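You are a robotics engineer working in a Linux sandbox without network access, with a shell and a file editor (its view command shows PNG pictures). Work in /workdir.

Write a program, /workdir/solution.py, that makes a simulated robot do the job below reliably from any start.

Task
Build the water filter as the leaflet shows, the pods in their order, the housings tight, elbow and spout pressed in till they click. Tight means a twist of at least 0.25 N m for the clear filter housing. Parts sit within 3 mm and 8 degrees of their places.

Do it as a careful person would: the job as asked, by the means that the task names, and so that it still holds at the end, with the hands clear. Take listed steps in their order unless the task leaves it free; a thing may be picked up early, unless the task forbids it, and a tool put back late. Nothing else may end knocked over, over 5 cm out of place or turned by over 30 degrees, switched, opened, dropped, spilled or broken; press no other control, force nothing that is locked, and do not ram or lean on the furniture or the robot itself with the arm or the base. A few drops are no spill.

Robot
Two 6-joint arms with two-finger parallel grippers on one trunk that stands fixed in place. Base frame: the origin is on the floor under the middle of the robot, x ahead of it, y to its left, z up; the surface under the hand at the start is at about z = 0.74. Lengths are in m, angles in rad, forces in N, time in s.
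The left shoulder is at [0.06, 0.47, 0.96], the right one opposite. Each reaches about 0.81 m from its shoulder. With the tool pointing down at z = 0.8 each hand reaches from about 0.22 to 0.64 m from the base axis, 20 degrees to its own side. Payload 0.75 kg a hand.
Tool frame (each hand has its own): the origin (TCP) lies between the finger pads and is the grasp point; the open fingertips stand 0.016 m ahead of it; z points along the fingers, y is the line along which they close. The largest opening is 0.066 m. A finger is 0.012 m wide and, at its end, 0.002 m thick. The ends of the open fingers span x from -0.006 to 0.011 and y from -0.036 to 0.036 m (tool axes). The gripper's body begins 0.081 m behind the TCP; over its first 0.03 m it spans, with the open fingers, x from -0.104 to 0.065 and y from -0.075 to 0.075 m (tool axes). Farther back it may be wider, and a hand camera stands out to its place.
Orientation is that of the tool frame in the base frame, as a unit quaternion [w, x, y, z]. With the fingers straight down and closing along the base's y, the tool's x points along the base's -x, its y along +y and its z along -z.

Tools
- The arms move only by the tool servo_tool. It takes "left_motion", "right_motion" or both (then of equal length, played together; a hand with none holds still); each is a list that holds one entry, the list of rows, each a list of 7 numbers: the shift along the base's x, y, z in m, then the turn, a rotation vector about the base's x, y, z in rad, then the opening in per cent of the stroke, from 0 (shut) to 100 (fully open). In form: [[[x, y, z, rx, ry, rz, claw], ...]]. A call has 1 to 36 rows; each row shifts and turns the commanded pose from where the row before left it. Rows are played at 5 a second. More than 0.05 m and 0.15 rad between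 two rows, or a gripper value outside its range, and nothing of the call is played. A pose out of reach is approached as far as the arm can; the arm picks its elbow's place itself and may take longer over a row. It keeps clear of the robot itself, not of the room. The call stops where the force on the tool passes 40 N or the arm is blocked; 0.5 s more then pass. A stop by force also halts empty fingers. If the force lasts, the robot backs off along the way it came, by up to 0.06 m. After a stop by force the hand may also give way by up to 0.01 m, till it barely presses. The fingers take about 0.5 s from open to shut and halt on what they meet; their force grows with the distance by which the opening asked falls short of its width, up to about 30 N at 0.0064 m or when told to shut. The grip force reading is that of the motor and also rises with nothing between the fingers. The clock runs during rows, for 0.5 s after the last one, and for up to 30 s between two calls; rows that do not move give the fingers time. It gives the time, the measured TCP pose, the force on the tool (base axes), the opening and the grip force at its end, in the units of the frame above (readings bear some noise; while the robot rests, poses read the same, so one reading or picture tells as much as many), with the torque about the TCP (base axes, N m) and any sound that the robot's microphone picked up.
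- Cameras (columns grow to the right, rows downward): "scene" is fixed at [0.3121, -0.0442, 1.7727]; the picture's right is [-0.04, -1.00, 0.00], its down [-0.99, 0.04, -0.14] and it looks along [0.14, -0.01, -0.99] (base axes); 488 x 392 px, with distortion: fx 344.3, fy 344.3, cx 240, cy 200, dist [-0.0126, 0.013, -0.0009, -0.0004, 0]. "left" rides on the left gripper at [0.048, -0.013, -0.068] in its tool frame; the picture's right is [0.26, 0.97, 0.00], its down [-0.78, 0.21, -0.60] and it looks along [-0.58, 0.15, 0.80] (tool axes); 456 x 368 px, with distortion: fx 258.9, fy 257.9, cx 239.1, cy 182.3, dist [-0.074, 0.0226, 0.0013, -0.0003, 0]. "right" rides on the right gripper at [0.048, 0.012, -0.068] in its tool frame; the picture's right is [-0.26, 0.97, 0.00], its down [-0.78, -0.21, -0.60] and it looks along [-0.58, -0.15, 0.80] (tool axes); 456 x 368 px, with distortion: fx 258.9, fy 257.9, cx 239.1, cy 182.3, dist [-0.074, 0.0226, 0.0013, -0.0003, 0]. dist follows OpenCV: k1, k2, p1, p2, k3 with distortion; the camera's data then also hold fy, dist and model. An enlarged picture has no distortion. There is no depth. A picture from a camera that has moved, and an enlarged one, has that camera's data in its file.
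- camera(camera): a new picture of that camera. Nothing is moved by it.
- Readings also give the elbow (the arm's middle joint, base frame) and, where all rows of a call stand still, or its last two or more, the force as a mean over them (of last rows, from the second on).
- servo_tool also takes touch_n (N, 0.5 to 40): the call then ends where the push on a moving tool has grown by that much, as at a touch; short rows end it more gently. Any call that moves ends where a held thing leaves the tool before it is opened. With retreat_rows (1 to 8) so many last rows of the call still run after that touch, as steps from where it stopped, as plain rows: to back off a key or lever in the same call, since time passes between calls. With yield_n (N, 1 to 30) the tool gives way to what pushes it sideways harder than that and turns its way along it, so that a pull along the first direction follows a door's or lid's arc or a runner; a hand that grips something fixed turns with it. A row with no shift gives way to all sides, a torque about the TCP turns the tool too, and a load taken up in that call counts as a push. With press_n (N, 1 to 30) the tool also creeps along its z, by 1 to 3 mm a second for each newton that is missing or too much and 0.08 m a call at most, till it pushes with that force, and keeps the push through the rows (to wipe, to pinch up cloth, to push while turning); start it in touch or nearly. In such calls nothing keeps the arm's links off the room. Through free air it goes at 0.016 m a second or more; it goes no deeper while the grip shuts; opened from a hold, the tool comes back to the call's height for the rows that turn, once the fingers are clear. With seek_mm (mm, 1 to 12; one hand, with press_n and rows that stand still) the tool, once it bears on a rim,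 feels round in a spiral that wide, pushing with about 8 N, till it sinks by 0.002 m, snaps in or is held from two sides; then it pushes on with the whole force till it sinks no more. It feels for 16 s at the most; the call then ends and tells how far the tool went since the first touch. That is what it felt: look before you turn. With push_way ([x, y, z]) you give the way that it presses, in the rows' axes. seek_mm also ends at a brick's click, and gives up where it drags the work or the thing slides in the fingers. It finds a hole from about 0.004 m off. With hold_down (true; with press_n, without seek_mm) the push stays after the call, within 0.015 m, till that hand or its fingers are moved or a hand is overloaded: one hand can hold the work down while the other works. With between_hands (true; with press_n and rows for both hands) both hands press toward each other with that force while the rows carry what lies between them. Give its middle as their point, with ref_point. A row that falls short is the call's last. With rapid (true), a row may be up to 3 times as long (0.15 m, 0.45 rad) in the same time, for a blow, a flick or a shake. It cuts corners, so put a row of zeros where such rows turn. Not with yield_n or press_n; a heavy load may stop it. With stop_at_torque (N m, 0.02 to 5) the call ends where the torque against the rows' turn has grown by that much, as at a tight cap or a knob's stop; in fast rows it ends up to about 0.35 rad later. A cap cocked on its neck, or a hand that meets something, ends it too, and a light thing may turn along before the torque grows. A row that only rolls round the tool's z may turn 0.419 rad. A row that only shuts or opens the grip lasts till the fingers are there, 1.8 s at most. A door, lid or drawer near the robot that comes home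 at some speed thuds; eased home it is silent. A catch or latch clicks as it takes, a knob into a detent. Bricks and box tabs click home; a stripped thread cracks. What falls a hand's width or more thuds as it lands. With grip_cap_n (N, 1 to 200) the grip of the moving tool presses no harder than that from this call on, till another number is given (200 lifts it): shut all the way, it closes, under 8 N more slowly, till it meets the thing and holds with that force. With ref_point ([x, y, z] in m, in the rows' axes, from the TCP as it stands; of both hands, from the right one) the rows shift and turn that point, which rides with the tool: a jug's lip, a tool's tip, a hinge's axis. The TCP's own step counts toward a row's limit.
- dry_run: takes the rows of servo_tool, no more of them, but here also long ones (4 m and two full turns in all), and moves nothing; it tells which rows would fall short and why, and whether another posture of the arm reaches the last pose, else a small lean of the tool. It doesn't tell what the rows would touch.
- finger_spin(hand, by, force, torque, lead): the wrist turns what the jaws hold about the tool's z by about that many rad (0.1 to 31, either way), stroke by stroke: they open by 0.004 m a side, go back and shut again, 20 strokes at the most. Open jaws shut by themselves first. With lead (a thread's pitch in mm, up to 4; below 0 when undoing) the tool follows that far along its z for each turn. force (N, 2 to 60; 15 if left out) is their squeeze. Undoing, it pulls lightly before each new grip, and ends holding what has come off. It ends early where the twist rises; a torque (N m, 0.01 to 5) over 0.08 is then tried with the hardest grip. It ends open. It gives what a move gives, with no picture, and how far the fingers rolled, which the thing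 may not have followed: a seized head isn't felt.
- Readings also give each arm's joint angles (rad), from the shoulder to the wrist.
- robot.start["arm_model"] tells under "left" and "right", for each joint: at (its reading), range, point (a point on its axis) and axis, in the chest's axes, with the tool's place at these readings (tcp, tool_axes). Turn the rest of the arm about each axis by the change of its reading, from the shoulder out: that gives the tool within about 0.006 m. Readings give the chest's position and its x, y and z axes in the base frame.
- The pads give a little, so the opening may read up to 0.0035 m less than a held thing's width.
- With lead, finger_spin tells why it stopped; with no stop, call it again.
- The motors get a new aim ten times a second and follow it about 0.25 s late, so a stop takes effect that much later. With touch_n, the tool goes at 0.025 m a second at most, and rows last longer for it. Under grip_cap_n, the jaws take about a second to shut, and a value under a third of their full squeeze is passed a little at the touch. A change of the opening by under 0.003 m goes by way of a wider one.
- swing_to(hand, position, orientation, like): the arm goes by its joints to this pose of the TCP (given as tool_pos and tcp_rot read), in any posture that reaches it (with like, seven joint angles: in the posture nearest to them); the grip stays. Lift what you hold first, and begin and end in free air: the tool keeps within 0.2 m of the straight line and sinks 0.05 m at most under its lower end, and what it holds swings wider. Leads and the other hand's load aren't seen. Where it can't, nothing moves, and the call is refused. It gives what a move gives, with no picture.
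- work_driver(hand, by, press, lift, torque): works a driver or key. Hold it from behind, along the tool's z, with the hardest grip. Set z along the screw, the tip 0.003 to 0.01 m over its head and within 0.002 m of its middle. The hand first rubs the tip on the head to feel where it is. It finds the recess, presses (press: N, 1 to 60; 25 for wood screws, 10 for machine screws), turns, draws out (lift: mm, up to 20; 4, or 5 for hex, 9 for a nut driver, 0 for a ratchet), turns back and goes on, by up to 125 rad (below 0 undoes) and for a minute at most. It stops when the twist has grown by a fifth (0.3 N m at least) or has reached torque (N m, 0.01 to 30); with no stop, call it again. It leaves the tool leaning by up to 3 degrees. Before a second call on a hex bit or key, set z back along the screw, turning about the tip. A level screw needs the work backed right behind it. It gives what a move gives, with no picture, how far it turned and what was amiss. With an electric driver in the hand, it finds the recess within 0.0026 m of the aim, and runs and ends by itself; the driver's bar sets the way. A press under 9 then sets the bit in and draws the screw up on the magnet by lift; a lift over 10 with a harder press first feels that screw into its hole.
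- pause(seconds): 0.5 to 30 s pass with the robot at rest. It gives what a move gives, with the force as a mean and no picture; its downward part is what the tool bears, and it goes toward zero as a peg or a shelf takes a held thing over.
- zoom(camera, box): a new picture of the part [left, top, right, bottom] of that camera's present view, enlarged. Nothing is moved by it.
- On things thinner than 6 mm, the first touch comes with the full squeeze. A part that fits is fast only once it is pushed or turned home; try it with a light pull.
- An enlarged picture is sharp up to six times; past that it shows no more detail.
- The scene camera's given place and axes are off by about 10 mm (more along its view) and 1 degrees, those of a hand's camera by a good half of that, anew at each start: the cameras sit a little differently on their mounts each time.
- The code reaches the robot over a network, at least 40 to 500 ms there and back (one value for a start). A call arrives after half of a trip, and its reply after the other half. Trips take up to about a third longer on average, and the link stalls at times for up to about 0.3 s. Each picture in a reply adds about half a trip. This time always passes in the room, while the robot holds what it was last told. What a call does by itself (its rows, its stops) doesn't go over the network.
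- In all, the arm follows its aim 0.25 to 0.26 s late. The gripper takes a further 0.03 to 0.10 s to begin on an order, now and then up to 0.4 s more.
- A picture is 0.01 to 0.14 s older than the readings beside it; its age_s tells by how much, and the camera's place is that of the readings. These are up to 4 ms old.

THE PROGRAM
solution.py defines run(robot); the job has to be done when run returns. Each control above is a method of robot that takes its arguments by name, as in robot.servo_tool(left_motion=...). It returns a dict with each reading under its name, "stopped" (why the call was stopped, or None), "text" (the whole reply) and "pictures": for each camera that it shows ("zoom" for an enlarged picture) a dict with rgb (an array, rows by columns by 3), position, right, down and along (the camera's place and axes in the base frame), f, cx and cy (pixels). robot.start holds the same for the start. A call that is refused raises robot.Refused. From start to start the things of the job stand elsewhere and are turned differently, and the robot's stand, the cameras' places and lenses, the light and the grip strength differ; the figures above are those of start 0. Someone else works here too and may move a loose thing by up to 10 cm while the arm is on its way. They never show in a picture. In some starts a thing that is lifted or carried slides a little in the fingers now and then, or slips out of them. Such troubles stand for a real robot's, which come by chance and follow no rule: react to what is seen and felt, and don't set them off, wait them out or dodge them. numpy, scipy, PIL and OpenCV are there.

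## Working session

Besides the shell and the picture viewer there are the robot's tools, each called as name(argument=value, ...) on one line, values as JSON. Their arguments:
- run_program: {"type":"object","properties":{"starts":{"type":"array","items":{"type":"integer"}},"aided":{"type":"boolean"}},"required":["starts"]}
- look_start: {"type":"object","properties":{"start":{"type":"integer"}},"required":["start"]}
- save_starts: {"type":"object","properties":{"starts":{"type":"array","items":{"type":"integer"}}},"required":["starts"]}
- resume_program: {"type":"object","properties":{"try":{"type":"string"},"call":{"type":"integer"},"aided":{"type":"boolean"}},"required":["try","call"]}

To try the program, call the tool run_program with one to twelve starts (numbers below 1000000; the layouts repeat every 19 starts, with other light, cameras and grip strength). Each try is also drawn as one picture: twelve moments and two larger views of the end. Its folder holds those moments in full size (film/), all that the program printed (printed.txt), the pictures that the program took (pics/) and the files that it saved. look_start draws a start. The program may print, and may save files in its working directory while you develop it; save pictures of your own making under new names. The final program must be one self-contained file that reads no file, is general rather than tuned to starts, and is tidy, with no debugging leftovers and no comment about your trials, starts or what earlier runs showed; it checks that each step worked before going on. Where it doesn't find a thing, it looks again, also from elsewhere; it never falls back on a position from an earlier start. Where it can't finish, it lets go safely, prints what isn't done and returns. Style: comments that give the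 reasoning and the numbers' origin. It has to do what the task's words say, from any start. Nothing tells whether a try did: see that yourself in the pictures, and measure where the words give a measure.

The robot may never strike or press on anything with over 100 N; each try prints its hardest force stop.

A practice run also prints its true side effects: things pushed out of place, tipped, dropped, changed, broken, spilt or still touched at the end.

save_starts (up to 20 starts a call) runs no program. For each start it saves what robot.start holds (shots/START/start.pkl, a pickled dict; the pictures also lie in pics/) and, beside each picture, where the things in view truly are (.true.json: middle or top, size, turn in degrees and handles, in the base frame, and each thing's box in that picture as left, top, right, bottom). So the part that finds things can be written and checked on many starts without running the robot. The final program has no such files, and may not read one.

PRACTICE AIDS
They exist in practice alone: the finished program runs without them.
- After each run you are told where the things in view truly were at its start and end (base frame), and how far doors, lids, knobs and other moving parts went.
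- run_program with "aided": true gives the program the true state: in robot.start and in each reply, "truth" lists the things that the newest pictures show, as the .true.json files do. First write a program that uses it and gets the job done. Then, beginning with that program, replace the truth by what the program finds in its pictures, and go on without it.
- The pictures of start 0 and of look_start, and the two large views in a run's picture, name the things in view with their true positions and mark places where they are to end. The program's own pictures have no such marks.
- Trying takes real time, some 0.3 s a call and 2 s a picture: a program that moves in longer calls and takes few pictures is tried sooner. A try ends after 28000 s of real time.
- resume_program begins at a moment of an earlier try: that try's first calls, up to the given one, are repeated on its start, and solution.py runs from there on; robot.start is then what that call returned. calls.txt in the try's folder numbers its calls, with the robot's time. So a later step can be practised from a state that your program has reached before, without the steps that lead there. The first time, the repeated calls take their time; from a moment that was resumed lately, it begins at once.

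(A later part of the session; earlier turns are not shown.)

```bash
cd /workdir && ls && ls parts tmp exp && wc -l parts/*
```

```text
build.py
exp
parts
pics
runs
shots
solution.py
src
start0
tmp
exp:
base.py
d1.py
draw.py
e1.py
e2.py
e3.py
e4.py

parts:
10_maths.py
20_shapes.py
25_kit.py
30_vision.py
40_arm.py
45_cameras.py
50_world.py
60_planning.py
70_hand.py

tmp:
a.png
b.png
ba.py
c7.pkl
cal.pkl
col.py
em.py
f.py
fing.pkl
g.py
g0.png
g12.png
g18.png
g6.png
geo.py
geo2.py
k.py
lib.py
m.py
mock
mock.py
mont.py
r.py
sc0.pkl
sc12.pkl
sc2.pkl
sc3.pkl
sol.py
t.py
t1.py
t10.py
t2.py
t3.py
t4.py
t5.py
t6.py
t7.py
t8.py
t9.py
tau.py
v1.py
v2.py
  107 parts/10_maths.py
  153 parts/20_shapes.py
   94 parts/25_kit.py
  261 parts/30_vision.py
  193 parts/40_arm.py
   66 parts/45_cameras.py
  194 parts/50_world.py
  160 parts/60_planning.py
  198 parts/70_hand.py
 1426 total
```

```bash
cd /workdir && cat parts/10_maths.py parts/20_shapes.py parts/25_kit.py
```

```text
"""Builds the three-stage water filter with two arms."""
from collections import namedtuple
from copy import copy
from functools import cache
from itertools import combinations

import cv2
import numpy as np
from scipy.optimize import least_squares
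from scipy.spatial import ConvexHull, cKDTree
from scipy.spatial.transform import Rotation

X, Y, Z = np.eye(3)
MM = 1e-3
DEG = np.pi / 180


class Setback(Exception):
    """A step went wrong; the caller looks again and has another go."""


# ---------------------------------------------------------------- poses
# A pose is a 4x4 matrix. All helpers also take stacks of their arguments.

def norm(v):
    return np.sqrt(np.sum(np.square(v), -1))


def unit(v):
    v = np.asarray(v, float)
    return v / (norm(v)[..., None] + 1e-12)


def wrap(angle):
    return (angle + np.pi) % (2 * np.pi) - np.pi


def rot(vector):
    vector = np.asarray(vector, float)
    return Rotation.from_rotvec(vector.reshape(-1, 3)).as_matrix().reshape(vector.shape + (3,))


def rotvec(R):
    return Rotation.from_matrix(R[..., :3, :3]).as_rotvec()


def pose(R=np.eye(3), p=(0, 0, 0)):
    T = np.zeros(np.broadcast_shapes(np.shape(R)[:-2], np.shape(p)[:-1]) + (4, 4))
    T[..., :3, :3], T[..., :3, 3], T[..., 3, 3] = R, p, 1
    return T


def shift(p):
    return pose(p=p)


def turn(axis, angle):
    return pose(rot(np.multiply.outer(angle, axis)))


def inv(T):
    R = np.swapaxes(T[..., :3, :3], -1, -2)
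    return pose(R, -(R @ T[..., :3, 3:])[..., 0])


def apply(T, points):
    origin = T[:3, 3] if T.ndim == 2 else T[..., None, :3, 3]
    return np.asarray(points, float) @ np.swapaxes(T[..., :3, :3], -1, -2) + origin


def nudged(T, step):
    """T shifted by step[:3] and turned about its own origin by step[3:], in base axes."""
    step = np.asarray(step, float)
    return pose(rot(step[..., 3:]) @ T[..., :3, :3], T[..., :3, 3] + step[..., :3])


def step_between(A, B):
    return np.concatenate([(B - A)[..., :3, 3], rotvec(B @ inv(A))], -1)


def swivel(T, point, vector):
    """T turned by a rotation vector about a point."""
    return shift(point) @ pose(rot(vector)) @ shift(-np.asarray(point)) @ T


def angle_between(a, b):
    return np.arctan2(norm(np.cross(a, b)), np.sum(a * b, -1))


def arc(a, b):
    """The shortest rotation vector that takes direction a to direction b."""
    axis = np.cross(a, b)
    return (unit(axis) if norm(axis) > 1e-9 else X) * angle_between(a, b)


def along(axis, p=(0, 0, 0)):
    """A pose at p whose z is the given axis."""
    return pose(rot(arc(Z, unit(axis))), p)


def leaning(heading, tilt, roll=0.0):
    """Tool pose whose fingers point down, raised by tilt toward the heading."""
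    return turn(Z, heading) @ turn(Y, np.pi - np.asarray(tilt)) @ turn(Z, roll)


def grid(*axes):
    return np.stack(np.meshgrid(*axes, indexing="ij"), -1).reshape(-1, len(axes))
# ---------------------------------------------------------------- shapes
# One description of each thing serves to recognise it, to tell what it hides
# from a camera and to keep the arms off it. Sizes are given in millimetres.

class Solid:
    """A convex block from its corners (x, y, z), or a body turned about z from a convex section (r, z).

    shows names the edges that pictures have of it: "all", "outline", "sides" or None.
    """

    def __init__(self, corners, colour=None, at=np.eye(4), shows="all", opaque=True):
        hull = ConvexHull(np.array(corners, float) * MM)
        self.hull, self.corners = hull, hull.points[hull.vertices]
        self.faces = np.unique(hull.equations.round(7), axis=0)
        self.turned = self.corners.shape[1] == 2
        self.colour, self.at, self.back, self.shows, self.opaque = colour, at, inv(at), shows, opaque
        self.creases = self.rims() if self.turned else self.ridges()

    def moved(self, T):
        twin = copy(self)
        twin.at, twin.back = T @ self.at, inv(T @ self.at)
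        return twin

    def distance(self, points):
        """Negative inside; outside it errs only on the short side."""
        p = apply(self.back, points)
        if self.turned:
            p = np.stack([np.hypot(p[:, 0], p[:, 1]), p[:, 2]], -1)
        planes = (self.faces[:, :-1] @ p.T + self.faces[:, -1:]).max(0)
        box = norm(p - np.clip(p, self.hull.min_bound, self.hull.max_bound))
        return np.where(planes > 0, np.maximum(planes, box), planes)

    def rims(self):
        """Samples of the edges: place, direction and the normals of the two faces that meet there."""
        sides = unit(np.roll(self.corners, -1, 0) - self.corners)
        found = []
        for (r, z), before, after in zip(self.corners, np.roll(sides, 1, 0), sides):
            if r > 0:
                out = spokes(r, 1.2 * MM)
                found.append(np.stack([r * out + z * Z, np.cross(Z, out),
                                       before[1] * out - before[0] * Z, after[1] * out - after[0] * Z], 1))
        return np.concatenate(found)

    def ridges(self):
        hull, found = self.hull, []
        for i, neighbours in enumerate(hull.neighbors):
            for j in neighbours[neighbours > i]:
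                normals = hull.equations[[i, j], :3]
                if normals[0] @ normals[1] < 0.99:
                    a, b = hull.points[np.intersect1d(hull.simplices[i], hull.simplices[j])]
                    found.append(np.stack(np.broadcast_arrays(dotted(a, b, 2 * MM), unit(b - a), *normals), 1))
        return np.concatenate(found)

    def edges(self, eye):
        """Place, direction and outward side of the edges that face an eye."""
        eye = apply(self.back, eye)
        place, way, first, second = np.moveaxis(self.creases, 1, 0)
        a, b = (np.sum((eye - place) * normal, 1) > 0 for normal in (first, second))
        keep = {"all": a | b, "outline": a ^ b}.get(self.shows, np.zeros_like(a))
        found = [np.stack([place, way, first + second], 1)[keep]]
        r = self.hull.max_bound[0]
        heights = self.corners[self.corners[:, 0] == r, 1]
        if self.turned and self.shows and len(heights) == 2 and norm(eye[:2]) > r:
            for angle in np.arctan2(eye[1], eye[0]) + np.array([1, -1]) * np.arccos(r / norm(eye[:2])):
                out = np.cos(angle) * X + np.sin(angle) * Y
                line = dotted(*(r * out + np.outer(heights, Z)), 1.2 * MM)
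                found.append(np.stack(np.broadcast_arrays(line, Z, out), 1))
        found = np.concatenate(found) @ self.at[:3, :3].T
        found[:, 0] += self.at[:3, 3]
        return found

    def surface(self, spacing):
        if self.turned:
            section = np.concatenate([dotted(a, b, spacing)[1:]
                                      for a, b in zip(self.corners, np.roll(self.corners, 1, 0))])
            return apply(self.at, np.concatenate([r * spokes(r, spacing) + z * Z for r, z in section if r >= 0]))
        corners = apply(self.at, self.corners)
        points = np.concatenate([corners] + [dotted(a, b, spacing)[1:-1] for a, b in combinations(corners, 2)])
        return points[self.distance(points) > -0.1 * MM]


def spokes(r, spacing):
    angles = np.linspace(0, 2 * np.pi, 4 * max(2, int(1.6 * r / spacing)), endpoint=False)
    return np.outer(np.cos(angles), X) + np.outer(np.sin(angles), Y)


def dotted(a, b, spacing):
    return np.linspace(a, b, int(norm(b - a) / spacing) + 2)


def block(x, y, z, colour=None, **options):
    return Solid(grid(x, y, z), colour, **options)


def drum(r, low, high, colour=None, bevel=0, bore=0, mouth=0, **options):
    """A cylinder with bevelled rims and, if asked, a bore with a chamfered mouth."""
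    inner = bore or bevel - r
    return Solid([corner for z, way in ((low, 1), (high, -1)) for corner in
                  ((r - bevel, z), (r, z + way * bevel), (inner + mouth, z), (inner, z + way * mouth))],
                 colour, **options)


def rod(a, b, r):
    a, b = np.array(a, float), np.array(b, float)
    return drum(r, 0, norm(b - a), at=along(b - a, a * MM), shows="sides")


class Shape:
    def __init__(self, name, solids, spacing=8 * MM):
        self.name, self.solids = name, solids
        points = np.concatenate([solid.surface(spacing) for solid in solids])
        self.surface = points[np.unique((points / (0.4 * spacing)).round(), axis=0, return_index=True)[1]]
        self.low, self.high = points.min(0), points.max(0)
        self.box, self.middle = grid(*zip(self.low, self.high)), (self.low + self.high) / 2

    def edges(self, eye):
        found = [solid.edges(eye) for solid in self.solids]
        colours = [list(COLOURS).index(solid.colour) for solid in self.solids]
        return np.concatenate(found), np.repeat(colours, [len(edges) for edges in found])


class Thing:
    """A shape at a pose."""

    def __init__(self, shape, T):
        self.shape, self.T = shape, T

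    @property
    def middle(self):
        return apply(self.T, self.shape.middle)


def nearby(points, things, reach, opaque=False):
    """For each thing that some of the points may be within reach of: it, those points' numbers and distances."""
    if not len(points) or not things:
        return
    things, columns = list(things), np.ascontiguousarray(points.T)
    boxes = apply(np.array([thing.T for thing in things]), [thing.shape.box for thing in things])
    lows, highs = boxes.min(1) - reach, boxes.max(1) + reach
    for k in np.flatnonzero(np.all((lows < columns.max(1)) & (highs > columns.min(1)), 1)):
        index = np.flatnonzero(np.all((columns > lows[k, :, None]) & (columns < highs[k, :, None]), 0))
        if len(index):
            local = apply(inv(things[k].T), points[index])
            solids = [solid for solid in things[k].shape.solids if solid.opaque or not opaque]
            yield things[k], index, np.min([solid.distance(local) for solid in solids], 0)


def gaps(points, things, reach=0.01):
    """Each point's distance from the nearest of the things, up to reach."""
    gap = np.full(len(points), reach)
    for _, index, distance in nearby(points, things, reach):
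        gap[index] = np.minimum(gap[index], distance)
    return gap
# ---------------------------------------------------------------- the kit
# Sizes and colours of the kit, as measured in enlarged pictures. A colour is its hue
# and the tolerance on it in degrees, then the ranges of its saturation and of its
# brightness, with the base plate taken as white.
COLOURS = {
    None: (0, 999, -1, 2, -1, 9),
    "red": (8, 11, 0.38, 2, 0.12, 9),
    "orange": (23, 8, 0.56, 2, 0.2, 9),
    "yellow": (48, 9, 0.5, 2, 0.2, 9),
    "green": (125, 30, 0.22, 2, 0.08, 9),
    "blue": (220, 18, 0.28, 2, 0.1, 9),
    "purple": (272, 22, 0.24, 2, 0.1, 9),
    "white": (0, 999, -1, 0.19, 0.33, 9),
    "black": (0, 999, -1, 0.3, -1, 0.4),
    "wood": (31, 14, 0.25, 0.7, 0.15, 9),
}
# Heights. The plate fixes the frame that all is measured in, so only their differences count.
TABLE_TOP, BOARD_TOP, PLATE_TOP = 0.74, 0.752, 0.7817
STATIONS, PORTS = (90, 0, -90), (152.3, -152.3)   # along the plate, from IN to OUT
BOSS, STEM = 14, 18

PLATE = Shape("base plate", [
    block((-45.4, 45.4), (-175.5, 175.5), (-29.7, 0), "white"),
    *(Solid([(23.5, 0), (23.5, 12), (21.5, BOSS), (7, BOSS), (5.5, 12.5), (5.5, 0)], "white", shift(y * MM * Y))
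      for y in STATIONS),
    *(drum(15, 0, 0.1, colour, bore=8.6, at=shift(y * MM * Y), shows="outline")
      for y, colour in zip(PORTS, ("green", "black")))])
BOARD = Shape("board", [block((-168, 168), (-351, 351), (-12, 0), "wood")], 0.05)


class Kind(Shape):
    """A kind of part. Its origin is the middle of its foot, and z points up when it is in place.

    rests: the tilts about its x (degrees) at which it lies still on a flat surface.
    grips: see Grip, the better ones first.
    """

    def __init__(self, name, solids, rests, grips, two_ended=False, pointed=False):
        super().__init__(name, solids)
        self.rests, self.grips, self.two_ended, self.pointed = np.array(rests) * DEG, grips, two_ended, pointed
        self.length = self.high[2]
        self.anchor = solids[0].surface(4 * MM).mean(0)    # the spot that pictures tell best


# Where the pads take a part: the height on its axis, its width there, how far ahead of the
# TCP that spot lies (the fingers end at 16), the bearings round the axis that the hand can
# come from, and how far the spot is off the axis.
Grip = namedtuple("Grip", "height width ahead bearings aside", defaults=(range(0, 360, 10), 0))

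RING = Kind("ring", [Solid([(26 + 2 * np.cos(a), 2 + 2 * np.sin(a)) for a in np.arange(16) * np.pi / 8],
                           "red", shows="outline")], [0], [Grip(2, 56, 11.5), Grip(2.6, 56, 14.5)], two_ended=True)
TUBE = Kind("tube", [drum(5, 0, 103, bevel=1)], [90], [Grip(76, 10, 7), Grip(70, 10, 14.5)], two_ended=True)
CARTRIDGES = [Kind(f"{colour} cartridge", [drum(19.5, 0, 80, colour, 1, 5.5, 2)], [0, 90],
                   [Grip(60, 39, 8), Grip(40, 39, 9)], two_ended=True) for colour in ("white", "black")]
PODS = [Kind(f"{colour} pod", [drum(19.4, 0, 20, colour, 1, 5.5, 2), drum(19.5, 1, 3), drum(19.5, 17, 19)], [0, 90],
             [Grip(12, 39, 10), Grip(13, 39, 13)], two_ended=True) for colour in ("orange", "green", "yellow", "purple")]
CAP = Kind("cap", [drum(10, 0, 16, "blue", 1), drum(18, 0, 3, "blue")], [0, 122, 180],
           [Grip(11.5, 20, 12), Grip(1.5, 36, 12)])
HOUSING = Kind("housing", [drum(29, 0, 14.5, "white", 0.5, 24),
                           drum(26.8, 12, 113, bevel=2, opaque=False, shows="outline")],
               [0, 91, 180], [Grip(84, 55, 8), Grip(52, 55, 8)])
ELBOW = Kind("elbow", [Solid([(-8, 18), (10, 18), (10, 41), (8, 43), (-8, 43)], "green"), drum(6, 0, 18, "green"),
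                       drum(8, 0, 27, "green", 1, 4, at=along(-X, 33.5 * MM * Z))], [90, -90],
             [Grip(33, 20, 9, [*range(-30, 40, 10), *range(150, 220, 10)]), Grip(33.5, 37, 12, (90, -90), -8.5)],
             pointed=True)
BEND = [(0, 0, 42), *((28.5 * np.cos(a) - 28.5, 0, 115 + 28.5 * np.sin(a)) for a in np.linspace(0, np.pi, 9)),
        (-57, 0, 108)]
SPOUT = Kind("spout", [drum(10, 18, 42), drum(6, 0, 18), *(rod(a, b, 4.5) for a, b in zip(BEND, BEND[1:]))],
             [92, -92], [Grip(31, 20, 9), Grip(31, 20, 12)], pointed=True)

RACK = Shape("rack", [block((-76, 76), (-17, 17), (0, 24), "wood")])
BAR = Shape("bar", [block((-36, 36), (-10, 10), (0, 8), "wood")])
LEAFLET = Shape("leaflet", [
    block((0, 308), (-209, 209), (-2, 0), "white", at=turn(Y, -61 * DEG), shows="outline"),
    Solid([(x, y, z) for x, z in ((1, -2), (150, 267), (200, -2)) for y in (-208, 208)], shows=None)], 0.05)
TABLE = Shape("table", [block((-215, 540), (-700, 700), (-60, -12), shows=None)], 0.5)
# Cloths and a tray lie on either side of the board; these blocks keep the arms above them.
CLUTTER = Shape("clutter", [block((-200, 400), (395, 700), (-12, 55), shows=None, opaque=False),
                            block((-200, 440), (-700, -354), (-12, 25), shows=None)], 0.5)
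# The holders that the kit comes in, with the places of the parts on them.
HOLDERS = [(RACK, [(TUBE, shift(MM * (x * X + 6 * Z))) for x in (-53, 0, 53)]),
           (RACK, [(ELBOW, shift(MM * (6 * Z - 53 * X))), (SPOUT, shift(MM * (6 * Z + 53 * X)) @ turn(Z, np.pi))]),
           *[(BAR, [(RING, shift(8 * MM * Z))])] * 3]

# The gripper in the tool's frame; a finger is given as z, span in x and thickness, its tip at y = 0.
FINGER = ((16, (-2.5, 8.5), 2), (0, (-9, 14), 10), (-20, (-17, 20), 19), (-50, (-29, 29), 26), (-73, (-22, 22), 26))
FINGERS = [Shape("finger", [Solid([corner for z, xs, thick in FINGER for x in xs for corner in (
    (x, side * 0.05 * (16 - z), z), (0.8 * x, side * thick, z))])], 10 * MM) for side in (1, -1)]
PALM = Shape("palm", [
    block((-20, 20), (-75, 75), (-100, -73)),       # rail
    block((20, 66), (-24, 24), (-100, -71)),        # camera
    block((-42, 30), (-35, 35), (-200, -85)),       # motor and wrist
    block((-118, -40), (-30, 30), (-140, -92))],    # bracket
    18 * MM)
```

```bash
cd /workdir && cat parts/30_vision.py parts/40_arm.py
```

```text
# ---------------------------------------------------------------- pictures
# A picture is boiled down to its edge points, each with its direction and the colour
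# on its inner side. Things are found by laying their edges onto those.
BINS = 16        # directions that the coarse search tells apart
SKEW = 7.0       # pixels that one radian between two edges' directions is worth


def sample(image, places):
    """The image at places (column, row) between its pixels."""
    padded = np.resize(places.astype(np.float32), (len(places) // 512 + 1, 512, 2))
    values = cv2.remap(image, padded, None, cv2.INTER_LINEAR, borderMode=cv2.BORDER_REPLICATE)
    return values.reshape((-1,) + image.shape[2:])[:len(places)]


def edge_points(picture):
    """Sight line (at depth 1), normal, strength and the colours behind each edge point."""
    rgb = cv2.GaussianBlur(np.asarray(picture["rgb"], np.float32), (0, 0), 0.8)
    dx, dy = (cv2.Scharr(np.sqrt(rgb + 10), -1, *order) for order in ((1, 0), (0, 1)))
    a, b = (dx * dx - dy * dy).sum(2), 2 * (dx * dy).sum(2)
    slope = np.sqrt(np.hypot(a, b))
    grain = 3.2 * np.quantile(slope[::3, ::3], 0.4) + 0.6
    rows, columns = np.nonzero(slope[3:-3, 3:-3] > 0.7 * grain) + np.array([[3], [3]])
    angle = 0.5 * np.arctan2(*(cv2.GaussianBlur(m, (0, 0), 0.8)[rows, columns] for m in (b, a)))
    place, normal = np.stack([columns, rows], 1), np.stack([np.cos(angle), np.sin(angle)], 1)
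    before, here, after = sample(slope, place - normal), slope[rows, columns], sample(slope, place + normal)
    peak = (here > before) & (here >= after)
    normal, here = normal[peak], here[peak]
    place = place[peak] + normal * (0.5 * (before - after)[peak] / ((before + after)[peak] - 2 * here))[:, None]
    place, normal = np.vstack([place, place]), np.vstack([normal, -normal])
    lens = np.array([[picture["f"], 0, picture["cx"] - 0.5],
                     [0, picture.get("fy", picture["f"]), picture["cy"] - 0.5], [0, 0, 1]])
    height, width = slope.shape
    border = [(3, height / 2), (width - 4, height / 2), (width / 2, 3), (width / 2, height - 4)]
    sight = cv2.undistortPoints(np.vstack([place, border])[:, None], lens,
                                np.array(picture.get("dist", np.zeros(5)), float))[:, 0]
    strength = np.tile(1 / (1 + (grain / here) ** 3), 2)
    return sight[:-4], normal, strength, sample(rgb, place - 2 * normal), sight[-4:]


def whitest(pictures):
    """The colour that a camera gives to white: that of the plate and the leaflet."""
    rgb = np.concatenate([np.reshape(p["rgb"], (-1, 3))[::7] for p in pictures]).astype(float)
    level = rgb.min(1)
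    return rgb[(level >= np.quantile(level, 0.95)) & (level <= np.quantile(level, 0.99))].mean(0)


def told_pose(picture):
    U, _, Vt = np.linalg.svd(np.array([picture[axis] for axis in ("right", "down", "along")], float).T)
    return pose(U @ Vt, picture["position"])


def direction_bin(normal):
    return np.rint(np.arctan2(normal[..., 1], normal[..., 0]) * (BINS / 2 / np.pi)).astype(np.int32) % BINS


def remembered(method):
    def recall(self, *key):
        if key not in self.memo:
            self.memo[key] = method(self, *key)
        return self.memo[key]
    return recall


class View:
    """The edges in one or more pictures taken from the pose T, and the things that may block the sight."""

    def __init__(self, pictures, T, white, blockers):
        self.pictures, self.T, self.blockers, self.f = pictures, T, blockers, pictures[0]["f"]
        sight, self.normal, self.strength, rgb, border = map(np.concatenate, zip(*map(edge_points, pictures)))
        self.place, self.low, self.high = self.f * sight, self.f * border.min(0), self.f * border.max(0)
        self.hsv = cv2.cvtColor((rgb / white).astype(np.float32)[None], cv2.COLOR_RGB2HSV)[0].T
        self.memo = {}

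    def news(self, earlier):
        """This view without the edges that an earlier one from the same place had too."""
        new = copy(self)
        apart = earlier.tinted(0)[0].query(np.c_[self.place * earlier.f / self.f, SKEW * self.normal])[0]
        new.strength, new.memo = self.strength * (apart > 1.6), {}
        return new

    @remembered
    def tinted(self, colour):
        """The edge points that bound that colour: a search tree over place and direction, and their weights."""
        hue, tolerance, *ranges = list(COLOURS.values())[colour]
        weight = self.strength * np.clip(1.8 - np.abs((self.hsv[0] - hue + 180) % 360 - 180) / tolerance, 0, 1)
        for value, low, high in zip(self.hsv[1:], ranges[::2], ranges[1::2]):
            weight = weight * np.clip(0.5 + np.minimum(value - low, high - value) / 0.14, 0, 1)
        keep = weight > 0.2
        points = np.vstack([np.hstack([self.place, SKEW * self.normal])[keep], [0, 0, SKEW, 0]])
        return cKDTree(points, balanced_tree=False), np.append(weight[keep], 0)

    @remembered
    def response(self, colour, cell):
        """By direction, row and column of cells that many pixels wide: is such an edge about?"""
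        tree, weight = self.tinted(colour)
        size = ((self.high - self.low) / cell).astype(int) + 1
        column, row = np.clip((tree.data[:, :2] - self.low) / cell, 0, size - 1).astype(int).T
        table = np.zeros((BINS, size[1], size[0]), np.uint8)
        order = np.argsort(weight)
        table[direction_bin(tree.data[order, 2:]), row[order], column[order]] = 127 * weight[order]
        table = np.maximum(table, np.maximum(np.roll(table, 1, 0), np.roll(table, -1, 0)) // 4 * 3)
        cross = cv2.getStructuringElement(cv2.MORPH_CROSS, (3, 3))
        table = np.stack([plane // 2 + cv2.dilate(plane, cross) // 2 + cv2.dilate(plane, None) for plane in table])
        table[:, [0, -1]] = table[:, :, [0, -1]] = 0
        return table

    def hidden(self, points, things, own=None):
        """Walks from each point toward the camera and tells whether it runs into something."""
        steps = 0.012 * (1.07 ** np.arange(1, 30) - 1)
        steps = np.r_[steps, np.arange(0.08, min(0.65, norm(self.T[:3, 3] - points).max(initial=0)), 0.008)]
        sight = self.T[:3, 3] - points
        walked = np.minimum(steps, norm(sight)[:, None] - 0.02)
        walk = (points[:, None] + walked[..., None] * unit(sight)[:, None]).reshape(-1, 3)
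        # What a thing rests on or sits against must not hide the edge where they meet.
        leeway = np.minimum(0.15 * walked.ravel() - 3 * MM, 1.0 * MM)
        blocked = np.zeros(len(walk), bool)
        for thing, index, distance in nearby(walk, things, MM, opaque=True):
            blocked[index] |= distance < (-0.15 * MM if thing is own else leeway[index])
        return blocked.reshape(walked.shape).any(1)


class Outline:
    """Evenly spread samples of the edges that a view should show of a thing."""

    def __init__(self, thing, view, others=(), most=260):
        self.thing, self.view = thing, view
        self.edges, self.colours = thing.shape.edges(apply(inv(thing.T), view.T[:3, 3]))
        place, normal, depth = self.project()
        inside = np.flatnonzero(np.all((place > view.low) & (place < view.high), 1) & (depth > 0.03))
        for cell in 3 * 1.3 ** np.arange(14):
            key = np.c_[place // cell, direction_bin(normal) // 4, self.colours] @ [1e7, 1e3, 1e2, 1]
            keep = inside[np.unique(key[inside], return_index=True)[1]]
            if len(keep) <= most:
                break
        blockers = {thing, *others, *view.blockers} if others else {thing}
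        keep = keep[~view.hidden(apply(thing.T, self.edges[keep, 0]), blockers, thing)]
        self.edges, self.colours = self.edges[keep], self.colours[keep]

    def pixels(self, M):
        """Columns, rows and depths of the samples, for poses M in the camera's frame."""
        points = np.c_[self.edges[:, 0], np.ones(len(self.edges))].T.astype(np.float32)
        x, y, z = (M[..., row, :].astype(np.float32) @ points for row in range(3))
        z = np.maximum(z, 0.01)
        return x / z * np.float32(self.view.f), y / z * np.float32(self.view.f), z

    def project(self):
        """Pixel, outward normal and depth of each sample."""
        M = inv(self.view.T) @ self.thing.T
        *place, depth = self.pixels(M)
        way, out = (v[:2] - v[2] * place / self.view.f for v in M[:3, :3] @ self.edges[:, 1:].transpose(1, 2, 0))
        side = np.sign(way[1] * out[0] - way[0] * out[1])
        return np.stack(place, 1), unit(np.stack([side * way[1], -side * way[0]], 1)), depth

    def coarse(self, M, cell):
        """For each of these like poses, about how many samples lie near a fitting edge."""
        columns, rows, _ = self.pixels(M)
        bins, total = direction_bin(self.project()[1]), np.zeros(len(M))
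        for colour in set(self.colours):
            table, own = self.view.response(colour, cell), self.colours == colour
            index = bins[own]
            for values, low, size in zip((rows, columns), self.view.low[::-1], table.shape[1:]):
                index = index * size + np.clip((values[:, own] - float(low)) / cell, 0, size - 1).astype(np.int32)
            total += table.take(index).sum(1) / 254
        return total

    def match(self, slack=1.0):
        """Each sample's weight as a match, its distance from that edge, and how that grows with a push."""
        place, normal, depth = self.project()
        # The shapes are good to about 0.4 mm, the edge points to about a pixel.
        tolerance = np.hypot(1.3, 0.4 * MM * self.view.f / depth)
        weight, miss = np.zeros((2, len(place)))
        for colour in set(self.colours):
            (tree, weights), own = self.view.tinted(colour), self.colours == colour
            index = tree.query(np.c_[place[own], SKEW * normal[own]])[1]
            gap, skew = place[own] - tree.data[index, :2], normal[own] - tree.data[index, 2:] / SKEW
            miss[own] = np.sum(gap * normal[own], 1)
            apart = np.hypot(miss[own], 0.4 * norm(gap)) / (slack * tolerance[own])
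            weight[own] = weights[index] * np.exp(-0.5 * (apart ** 2 + (norm(skew) / 0.4) ** 2))
        slope = np.c_[self.view.f * normal, -np.sum(normal * place, 1)] / depth[:, None] @ self.view.T[:3, :3].T
        return weight, miss / tolerance, slope / tolerance[:, None]


class Freedom:
    """How far a thing or a view may be from where it is taken to be.

    The spreads (m, rad) hold along the axes of frame, and the turns are about its origin.
    """

    def __init__(self, subject, shifts, turns, frame=None):
        self.subject, self.start = subject, subject.T
        self.frame = shift(subject.T[:3, 3]) if frame is None else frame
        self.spread = np.r_[np.broadcast_to(shifts, 3), np.broadcast_to(turns, 3)]
        self.used = np.zeros(6)     # in units of the spreads
        self.knowledge = np.eye(6)  # inverse covariance of that

    def pose(self, used):
        return self.frame @ nudged(np.eye(4), used * self.spread) @ inv(self.frame) @ self.start

    def use(self, used):
        self.used, self.subject.T = used, self.pose(used)

    def effect(self, outline, slope):
        """How the misses of an outline change with each of the six."""
        sign = (self.subject is outline.thing) - (self.subject is outline.view)
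        pivot = apply(self.frame, self.used[:3] * self.spread[:3])
        lever = apply(outline.thing.T, outline.edges[:, 0]) - pivot
        R = self.frame[:3, :3]
        return sign * np.c_[slope @ R, np.cross(lever, slope) @ R] * self.spread

    def roam(self, outlines, trials=700):
        """Tries poses all over the spread, then ever closer round the best of them."""
        outlines = [o for o in outlines if self.subject in (o.thing, o.view) and len(o.edges)]
        if not outlines:
            return

        def seen_at(outline, used):
            T = self.pose(used)
            return inv(outline.view.T) @ T if self.subject is outline.thing else inv(T) @ outline.thing.T
        moved = [np.stack(o.pixels(seen_at(o, self.used + np.eye(7, 6)))[:2], -1) for o in outlines]
        blur = [norm(np.median(norm(places[:6] - places[6]), 1)) for places in moved]
        dice, best, width = np.random.default_rng(0), self.used[None], 1.2
        while width * max(blur) > 2.5:
            tried = best[np.arange(trials) % len(best)] + width * dice.normal(size=(trials, 6)) * (self.spread > 0)
            tried = np.vstack([best, tried])
            score = sum(o.coarse(seen_at(o, tried), 2 ** round(np.log2(max(2, pixels * width / 5))))
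                        for o, pixels in zip(outlines, blur))
            score = score / sum(len(o.edges) for o in outlines) - 0.004 * np.sum(tried ** 2, 1)
            best, width = tried[np.argsort(-score)[:12]], 0.45 * width
        self.use(best[0])


def flat(thing, spread, swing):
    """The freedom of something that can only slide and turn on the table."""
    return Freedom(thing, (spread, spread, 0), (0, 0, swing), shift(thing.middle))


def fit(freedoms, things, views, others=(), roam=True):
    """Moves what is free till the things' edges lie on those in the views.

    Gives, for each thing, the share of its edges that were found.
    """
    def outlines(most):
        return [Outline(thing, view, [*things, *others], most) for thing in things for view in views]
    if roam:
        rough = outlines(130)
        for freedom in freedoms:
            freedom.roam(rough)
    fine = outlines(300)
    for slack in (2.5, 2, 1.5, 1.2, 1, 1) if freedoms else ():
        used = np.concatenate([freedom.used for freedom in freedoms])
        knowledge, pull = np.eye(len(used)), used.copy()
        for outline in fine:
            weight, miss, slope = outline.match(slack)
            J = np.hstack([freedom.effect(outline, slope) for freedom in freedoms])
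            knowledge += J.T * weight @ J
            pull += J.T @ (weight * miss)
        for k, (freedom, new) in enumerate(zip(freedoms, (used - np.linalg.solve(knowledge, pull)).reshape(-1, 6))):
            freedom.use(new)
            freedom.knowledge = knowledge[6 * k:6 * k + 6, 6 * k:6 * k + 6]
    found = {thing: np.concatenate([o.match()[0] for o in fine if o.thing is thing]) for thing in things}
    return [found[thing].sum() / (len(found[thing]) + 6) for thing in things]
# ---------------------------------------------------------------- arms
# Link lengths and joint ranges are those of robot.start["arm_model"]. The joints
# turn about z, y, y, z, y, z; with all at zero the arm points straight up.
UPPER_ARM = np.array([0.05955, 0.0, 0.3])
FOREARM, HAND = 0.3, 0.1998
JOINT_LOW = np.array([-3.054, -1.815, 0.3, -3.054, 0.1, -3.054])
JOINT_HIGH = np.array([3.054, 1.221, 3.106, 3.054, 2.199, 3.054])
# How far a joint trails its command because of friction, and how far the shoulder
# and the elbow droop per metre of overhang (rad; command minus reading in free air).
FRICTION = np.array([4, 14, 9, 3, 3, 4]) * 1e-3
DROOP = np.array([0, 36, 22, 0, 0, 0]) * 1e-3
STROKE = 0.066
LINK = Shape("link", [drum(40, -30, 320)], 0.04)


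class Stopped(Setback):
    """The robot ended a move early."""


class Arm:
    """One arm: its geometry, the errors of its readings, and moves that allow for friction.

    Joint vectors are always in terms of the readings; poses are true ones.
    """

    def __init__(self, robot, side):
        self.robot, self.side = robot, side
        self.sign = 1 if side == "left" else -1
        self.shoulder = np.array([0.06, 0.47 * self.sign, 0.96])
        self.mirror = np.array([-1, 1, 1, -1, 1, -1]) if side == "left" else np.ones(6)
        self.base_error, self.joint_error = np.zeros(3), np.zeros(6)
        self.take_readings(robot.start)
        self.aim = self.q.copy()      # what the motors were last told
        self.goal = self.q.copy()     # where that was meant to bring the joints
        self.drag = np.zeros(6)       # the way each joint last moved, -1 to 1
        self.trim = np.zeros(6)       # learnt remainder between aim and goal
        self.opening = STROKE
        self.adrift = True            # rows are relative, so after a stop the aim is known only roughly

    def take_readings(self, reply):
        def get(name):
            return np.array(reply[f"{self.side}_{name}"], float)
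        # Angles come rounded to 1 mrad, the tool's place to 0.1 mm: merge the two.
        q = np.delete(get("joint angles"), 2) * self.mirror
        told = pose(Rotation.from_quat(np.roll(get("tcp_rot"), -1)).as_matrix(), get("tool_pos"))
        weight = np.repeat([5.0, 0.6], 3)
        J = self.jacobian(q) * weight[:, None]
        miss = step_between(self.links(q)[2], told) * weight
        self.q = q + np.linalg.solve(J.T @ J + np.eye(6), J.T @ miss)
        self.width, self.torque, self.force = float(get("grip_width")), get("wrist_torque"), get("ft_force")
        self.reply = reply

    def links(self, q):
        """Elbow, wrist and tool pose of a faultless arm."""
        q = np.moveaxis(np.asarray(q, float), -1, 0)
        elbow = shift(self.shoulder) @ turn(Z, q[0]) @ turn(Y, q[1]) @ shift(UPPER_ARM)
        wrist = elbow @ turn(Y, q[2]) @ shift(FOREARM * Z)
        tool = wrist @ turn(Z, q[3]) @ turn(Y, q[4]) @ turn(Z, q[5]) @ shift(HAND * Z)
        return elbow[..., :3, 3], wrist[..., :3, 3], tool

    def jacobian(self, q):
        return step_between(self.links(q)[2], self.links(q + 1e-5 * np.eye(6))[2]).T / 1e-5

    def tool(self, q=None):
        return shift(self.base_error) @ self.links((self.q if q is None else q) + self.joint_error)[2]

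    def joints(self, T):
        """The readings at which the tool is at T, elbow up and wrist bent down; NaN out of reach."""
        x, y, z = np.moveaxis(T[..., :3, 3] - HAND * T[..., :3, 2] - self.shoulder - self.base_error, -1, 0)
        upper, kink = norm(UPPER_ARM), np.arctan2(UPPER_ARM[0], UPPER_ARM[2])
        cosine = (x * x + y * y + z * z - upper ** 2 - FOREARM ** 2) / (2 * upper * FOREARM)
        bend = np.arccos(np.clip(cosine, -1, 1))
        q1, q3 = np.arctan2(y, x), bend + kink
        q2 = (np.arctan2(np.hypot(x, y), z) - kink
              - np.arctan2(FOREARM * np.sin(bend), upper + FOREARM * np.cos(bend)))
        M = inv(turn(Z, q1) @ turn(Y, q2 + q3)) @ T
        q4, q6 = np.arctan2(M[..., 1, 2], M[..., 0, 2]), np.arctan2(M[..., 2, 1], -M[..., 2, 0])
        q = np.stack([q1, q2, q3, q4, np.arccos(np.clip(M[..., 2, 2], -1, 1)), q6], -1)
        return np.where((np.abs(cosine) < 1)[..., None], wrap(q - self.joint_error), np.nan)

    def follow(self, poses):
        """The joint path through the poses."""
        path = self.joints(np.asarray(poses))
        if not np.all((path > JOINT_LOW) & (path < JOINT_HIGH)) or np.abs(np.diff(path, axis=0)).max(initial=0) > 1:
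            raise Setback("out of reach")
        return path

    def bodies(self):
        """The fingers, the palm and the two long links as they stand."""
        elbow, wrist, tool = self.links(self.q + self.joint_error)
        things = [Thing(finger, tool @ shift(side * self.width / 2 * Y)) for finger, side in zip(FINGERS, (1, -1))]
        things += [Thing(PALM, tool), *(Thing(LINK, along(end - elbow, elbow)) for end in (wrist, self.shoulder))]
        return [Thing(thing.shape, shift(self.base_error) @ thing.T) for thing in things]

    def send(self, aims, **options):
        """Plays joint aims as rows."""
        poses = self.links(np.vstack([self.aim, aims]))[2]
        rows = []
        for step in step_between(poses[:-1], poses[1:]):
            parts = int(max(norm(step[:3]) / 0.049, norm(step[3:]) / 0.148)) + 1
            rows += [[*(step / parts).tolist(), float(100 * self.opening / STROKE)]] * parts
        for first in range(0, len(rows), 36):
            motion = {f"{self.side}_motion": [rows[first:first + 36]]}
            self.take_readings(self.robot.servo_tool(**motion, **options))
            if self.reply["stopped"]:
                break
        self.aim = aims[-1]
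        if self.reply["stopped"] or np.abs(self.q - self.aim).max() > 0.25:
            self.aim, self.goal, self.drag, self.adrift = self.q.copy(), self.q.copy(), np.zeros(6), True
            raise Stopped(f"the {self.side} arm stopped: {self.reply['stopped'] or 'it fell short'}")

    def lead(self, q):
        """The aim that brings the joints to q."""
        elbow, _, tool = self.links(q)
        centre = apply(tool, -0.1 * Z)
        overhang = np.array([0, norm((centre - self.shoulder)[:2]), norm((centre - elbow)[:2]), 0, 0, 0])
        return q - DROOP * overhang + FRICTION * self.drag + self.trim

    def play(self, path, **options):
        aims = []
        for q in path:
            self.drag = np.clip(self.drag + (q - self.goal) / 1.5e-3, -1, 1)
            self.goal = q
            aims.append(self.lead(q))
        self.send(np.array(aims), **options)

    def swing(self, q):
        """Goes to q by an absolute order, which makes the aim known again."""
        self.drag, self.trim = np.clip(self.drag + (q - self.q) / 0.02, -1, 1), np.zeros(6)
        aim = self.lead(q)
        T = self.links(aim)[2]
        try:
            self.take_readings(self.robot.swing_to(
                hand=self.side, position=T[:3, 3].tolist(), like=np.insert(aim * self.mirror, 2, 0).tolist(),
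                orientation=np.roll(Rotation.from_matrix(T[:3, :3]).as_quat(), 1).tolist()))
        except self.robot.Refused as refusal:
            raise Setback(f"swing refused: {refusal}")
        self.aim, self.goal, self.adrift = aim, q, False

    def line(self, T, speed):
        """The joint path that takes the tool straight to T at about that speed (m/s)."""
        start = self.tool(self.goal)
        step = step_between(start, T)
        rows = int(max(norm(step[:3]), 0.12 * norm(step[3:])) * 5 / speed) + 2
        return self.follow(nudged(start, np.outer(eased(rows), step)))

    def tour(self, stops):
        """The joint path that goes straight in joint space from stop to stop, as fast as rows may."""
        legs = []
        for a, b in zip([self.goal, *stops], stops):
            poses = self.tool(np.linspace(a, b, 5))
            steps = step_between(poses[:-1], poses[1:])
            rows = 1.6 * max(norm(steps[:, :3]).sum() / 0.049, norm(steps[:, 3:]).sum() / 0.148, norm(b - a) / 0.3)
            legs.append(a + np.outer(eased(int(rows) + 2), b - a))
        return np.vstack(legs)

    def slide(self, T, speed=0.06, **options):
        self.play(self.line(T, speed), **options)

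    def settle(self, T, way=-Z, within=1.0 * MM, tries=5):
        """Brings the tool to T in free air, ready to go on along way.

        Friction is repeatable only if every joint arrives from a known side, so each
        try backs off by a few millimetres, comes again and learns what is left over.
        """
        path = self.line(T, 0.1)
        q = path[-1]
        rates = np.linalg.lstsq(self.jacobian(q), np.r_[way, 0, 0, 0], rcond=1e-3)[0]
        run_up = np.where(rates < 0, -1, 1) * np.array([4, 7, 6, 8, 8, 12]) * 1e-3
        path = path - np.outer(eased(len(path)), run_up)
        for done in range(tries):
            self.play([*path, *(q - np.outer([1, 0.7, 0.35, 0, 0], run_up))])
            miss = step_between(self.tool(), T)
            if norm(miss[:3] - 0.7 * (miss[:3] @ way) * way) < within and norm(miss[3:]) < 0.025:
                break
            self.learn(1 / (1 + done))
            path = [q - run_up]
        self.learn()

    def learn(self, share=1.0):
        """Takes the gap between goal and readings as part of the lead; for free air only."""
        gap = share * (self.goal - self.q)
        self.trim, self.goal = self.trim + gap, self.goal - gap

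    def grip(self, opening, **options):
        self.opening = float(np.clip(opening, 0, STROKE))
        self.send(np.array([self.aim] * 2), **options)


def eased(rows):
    """Fractions of a move, row by row, that start and end gently."""
    t = np.arange(1, rows + 1) / rows
    return t - 0.6 * np.sin(2 * np.pi * t) / (2 * np.pi)
```

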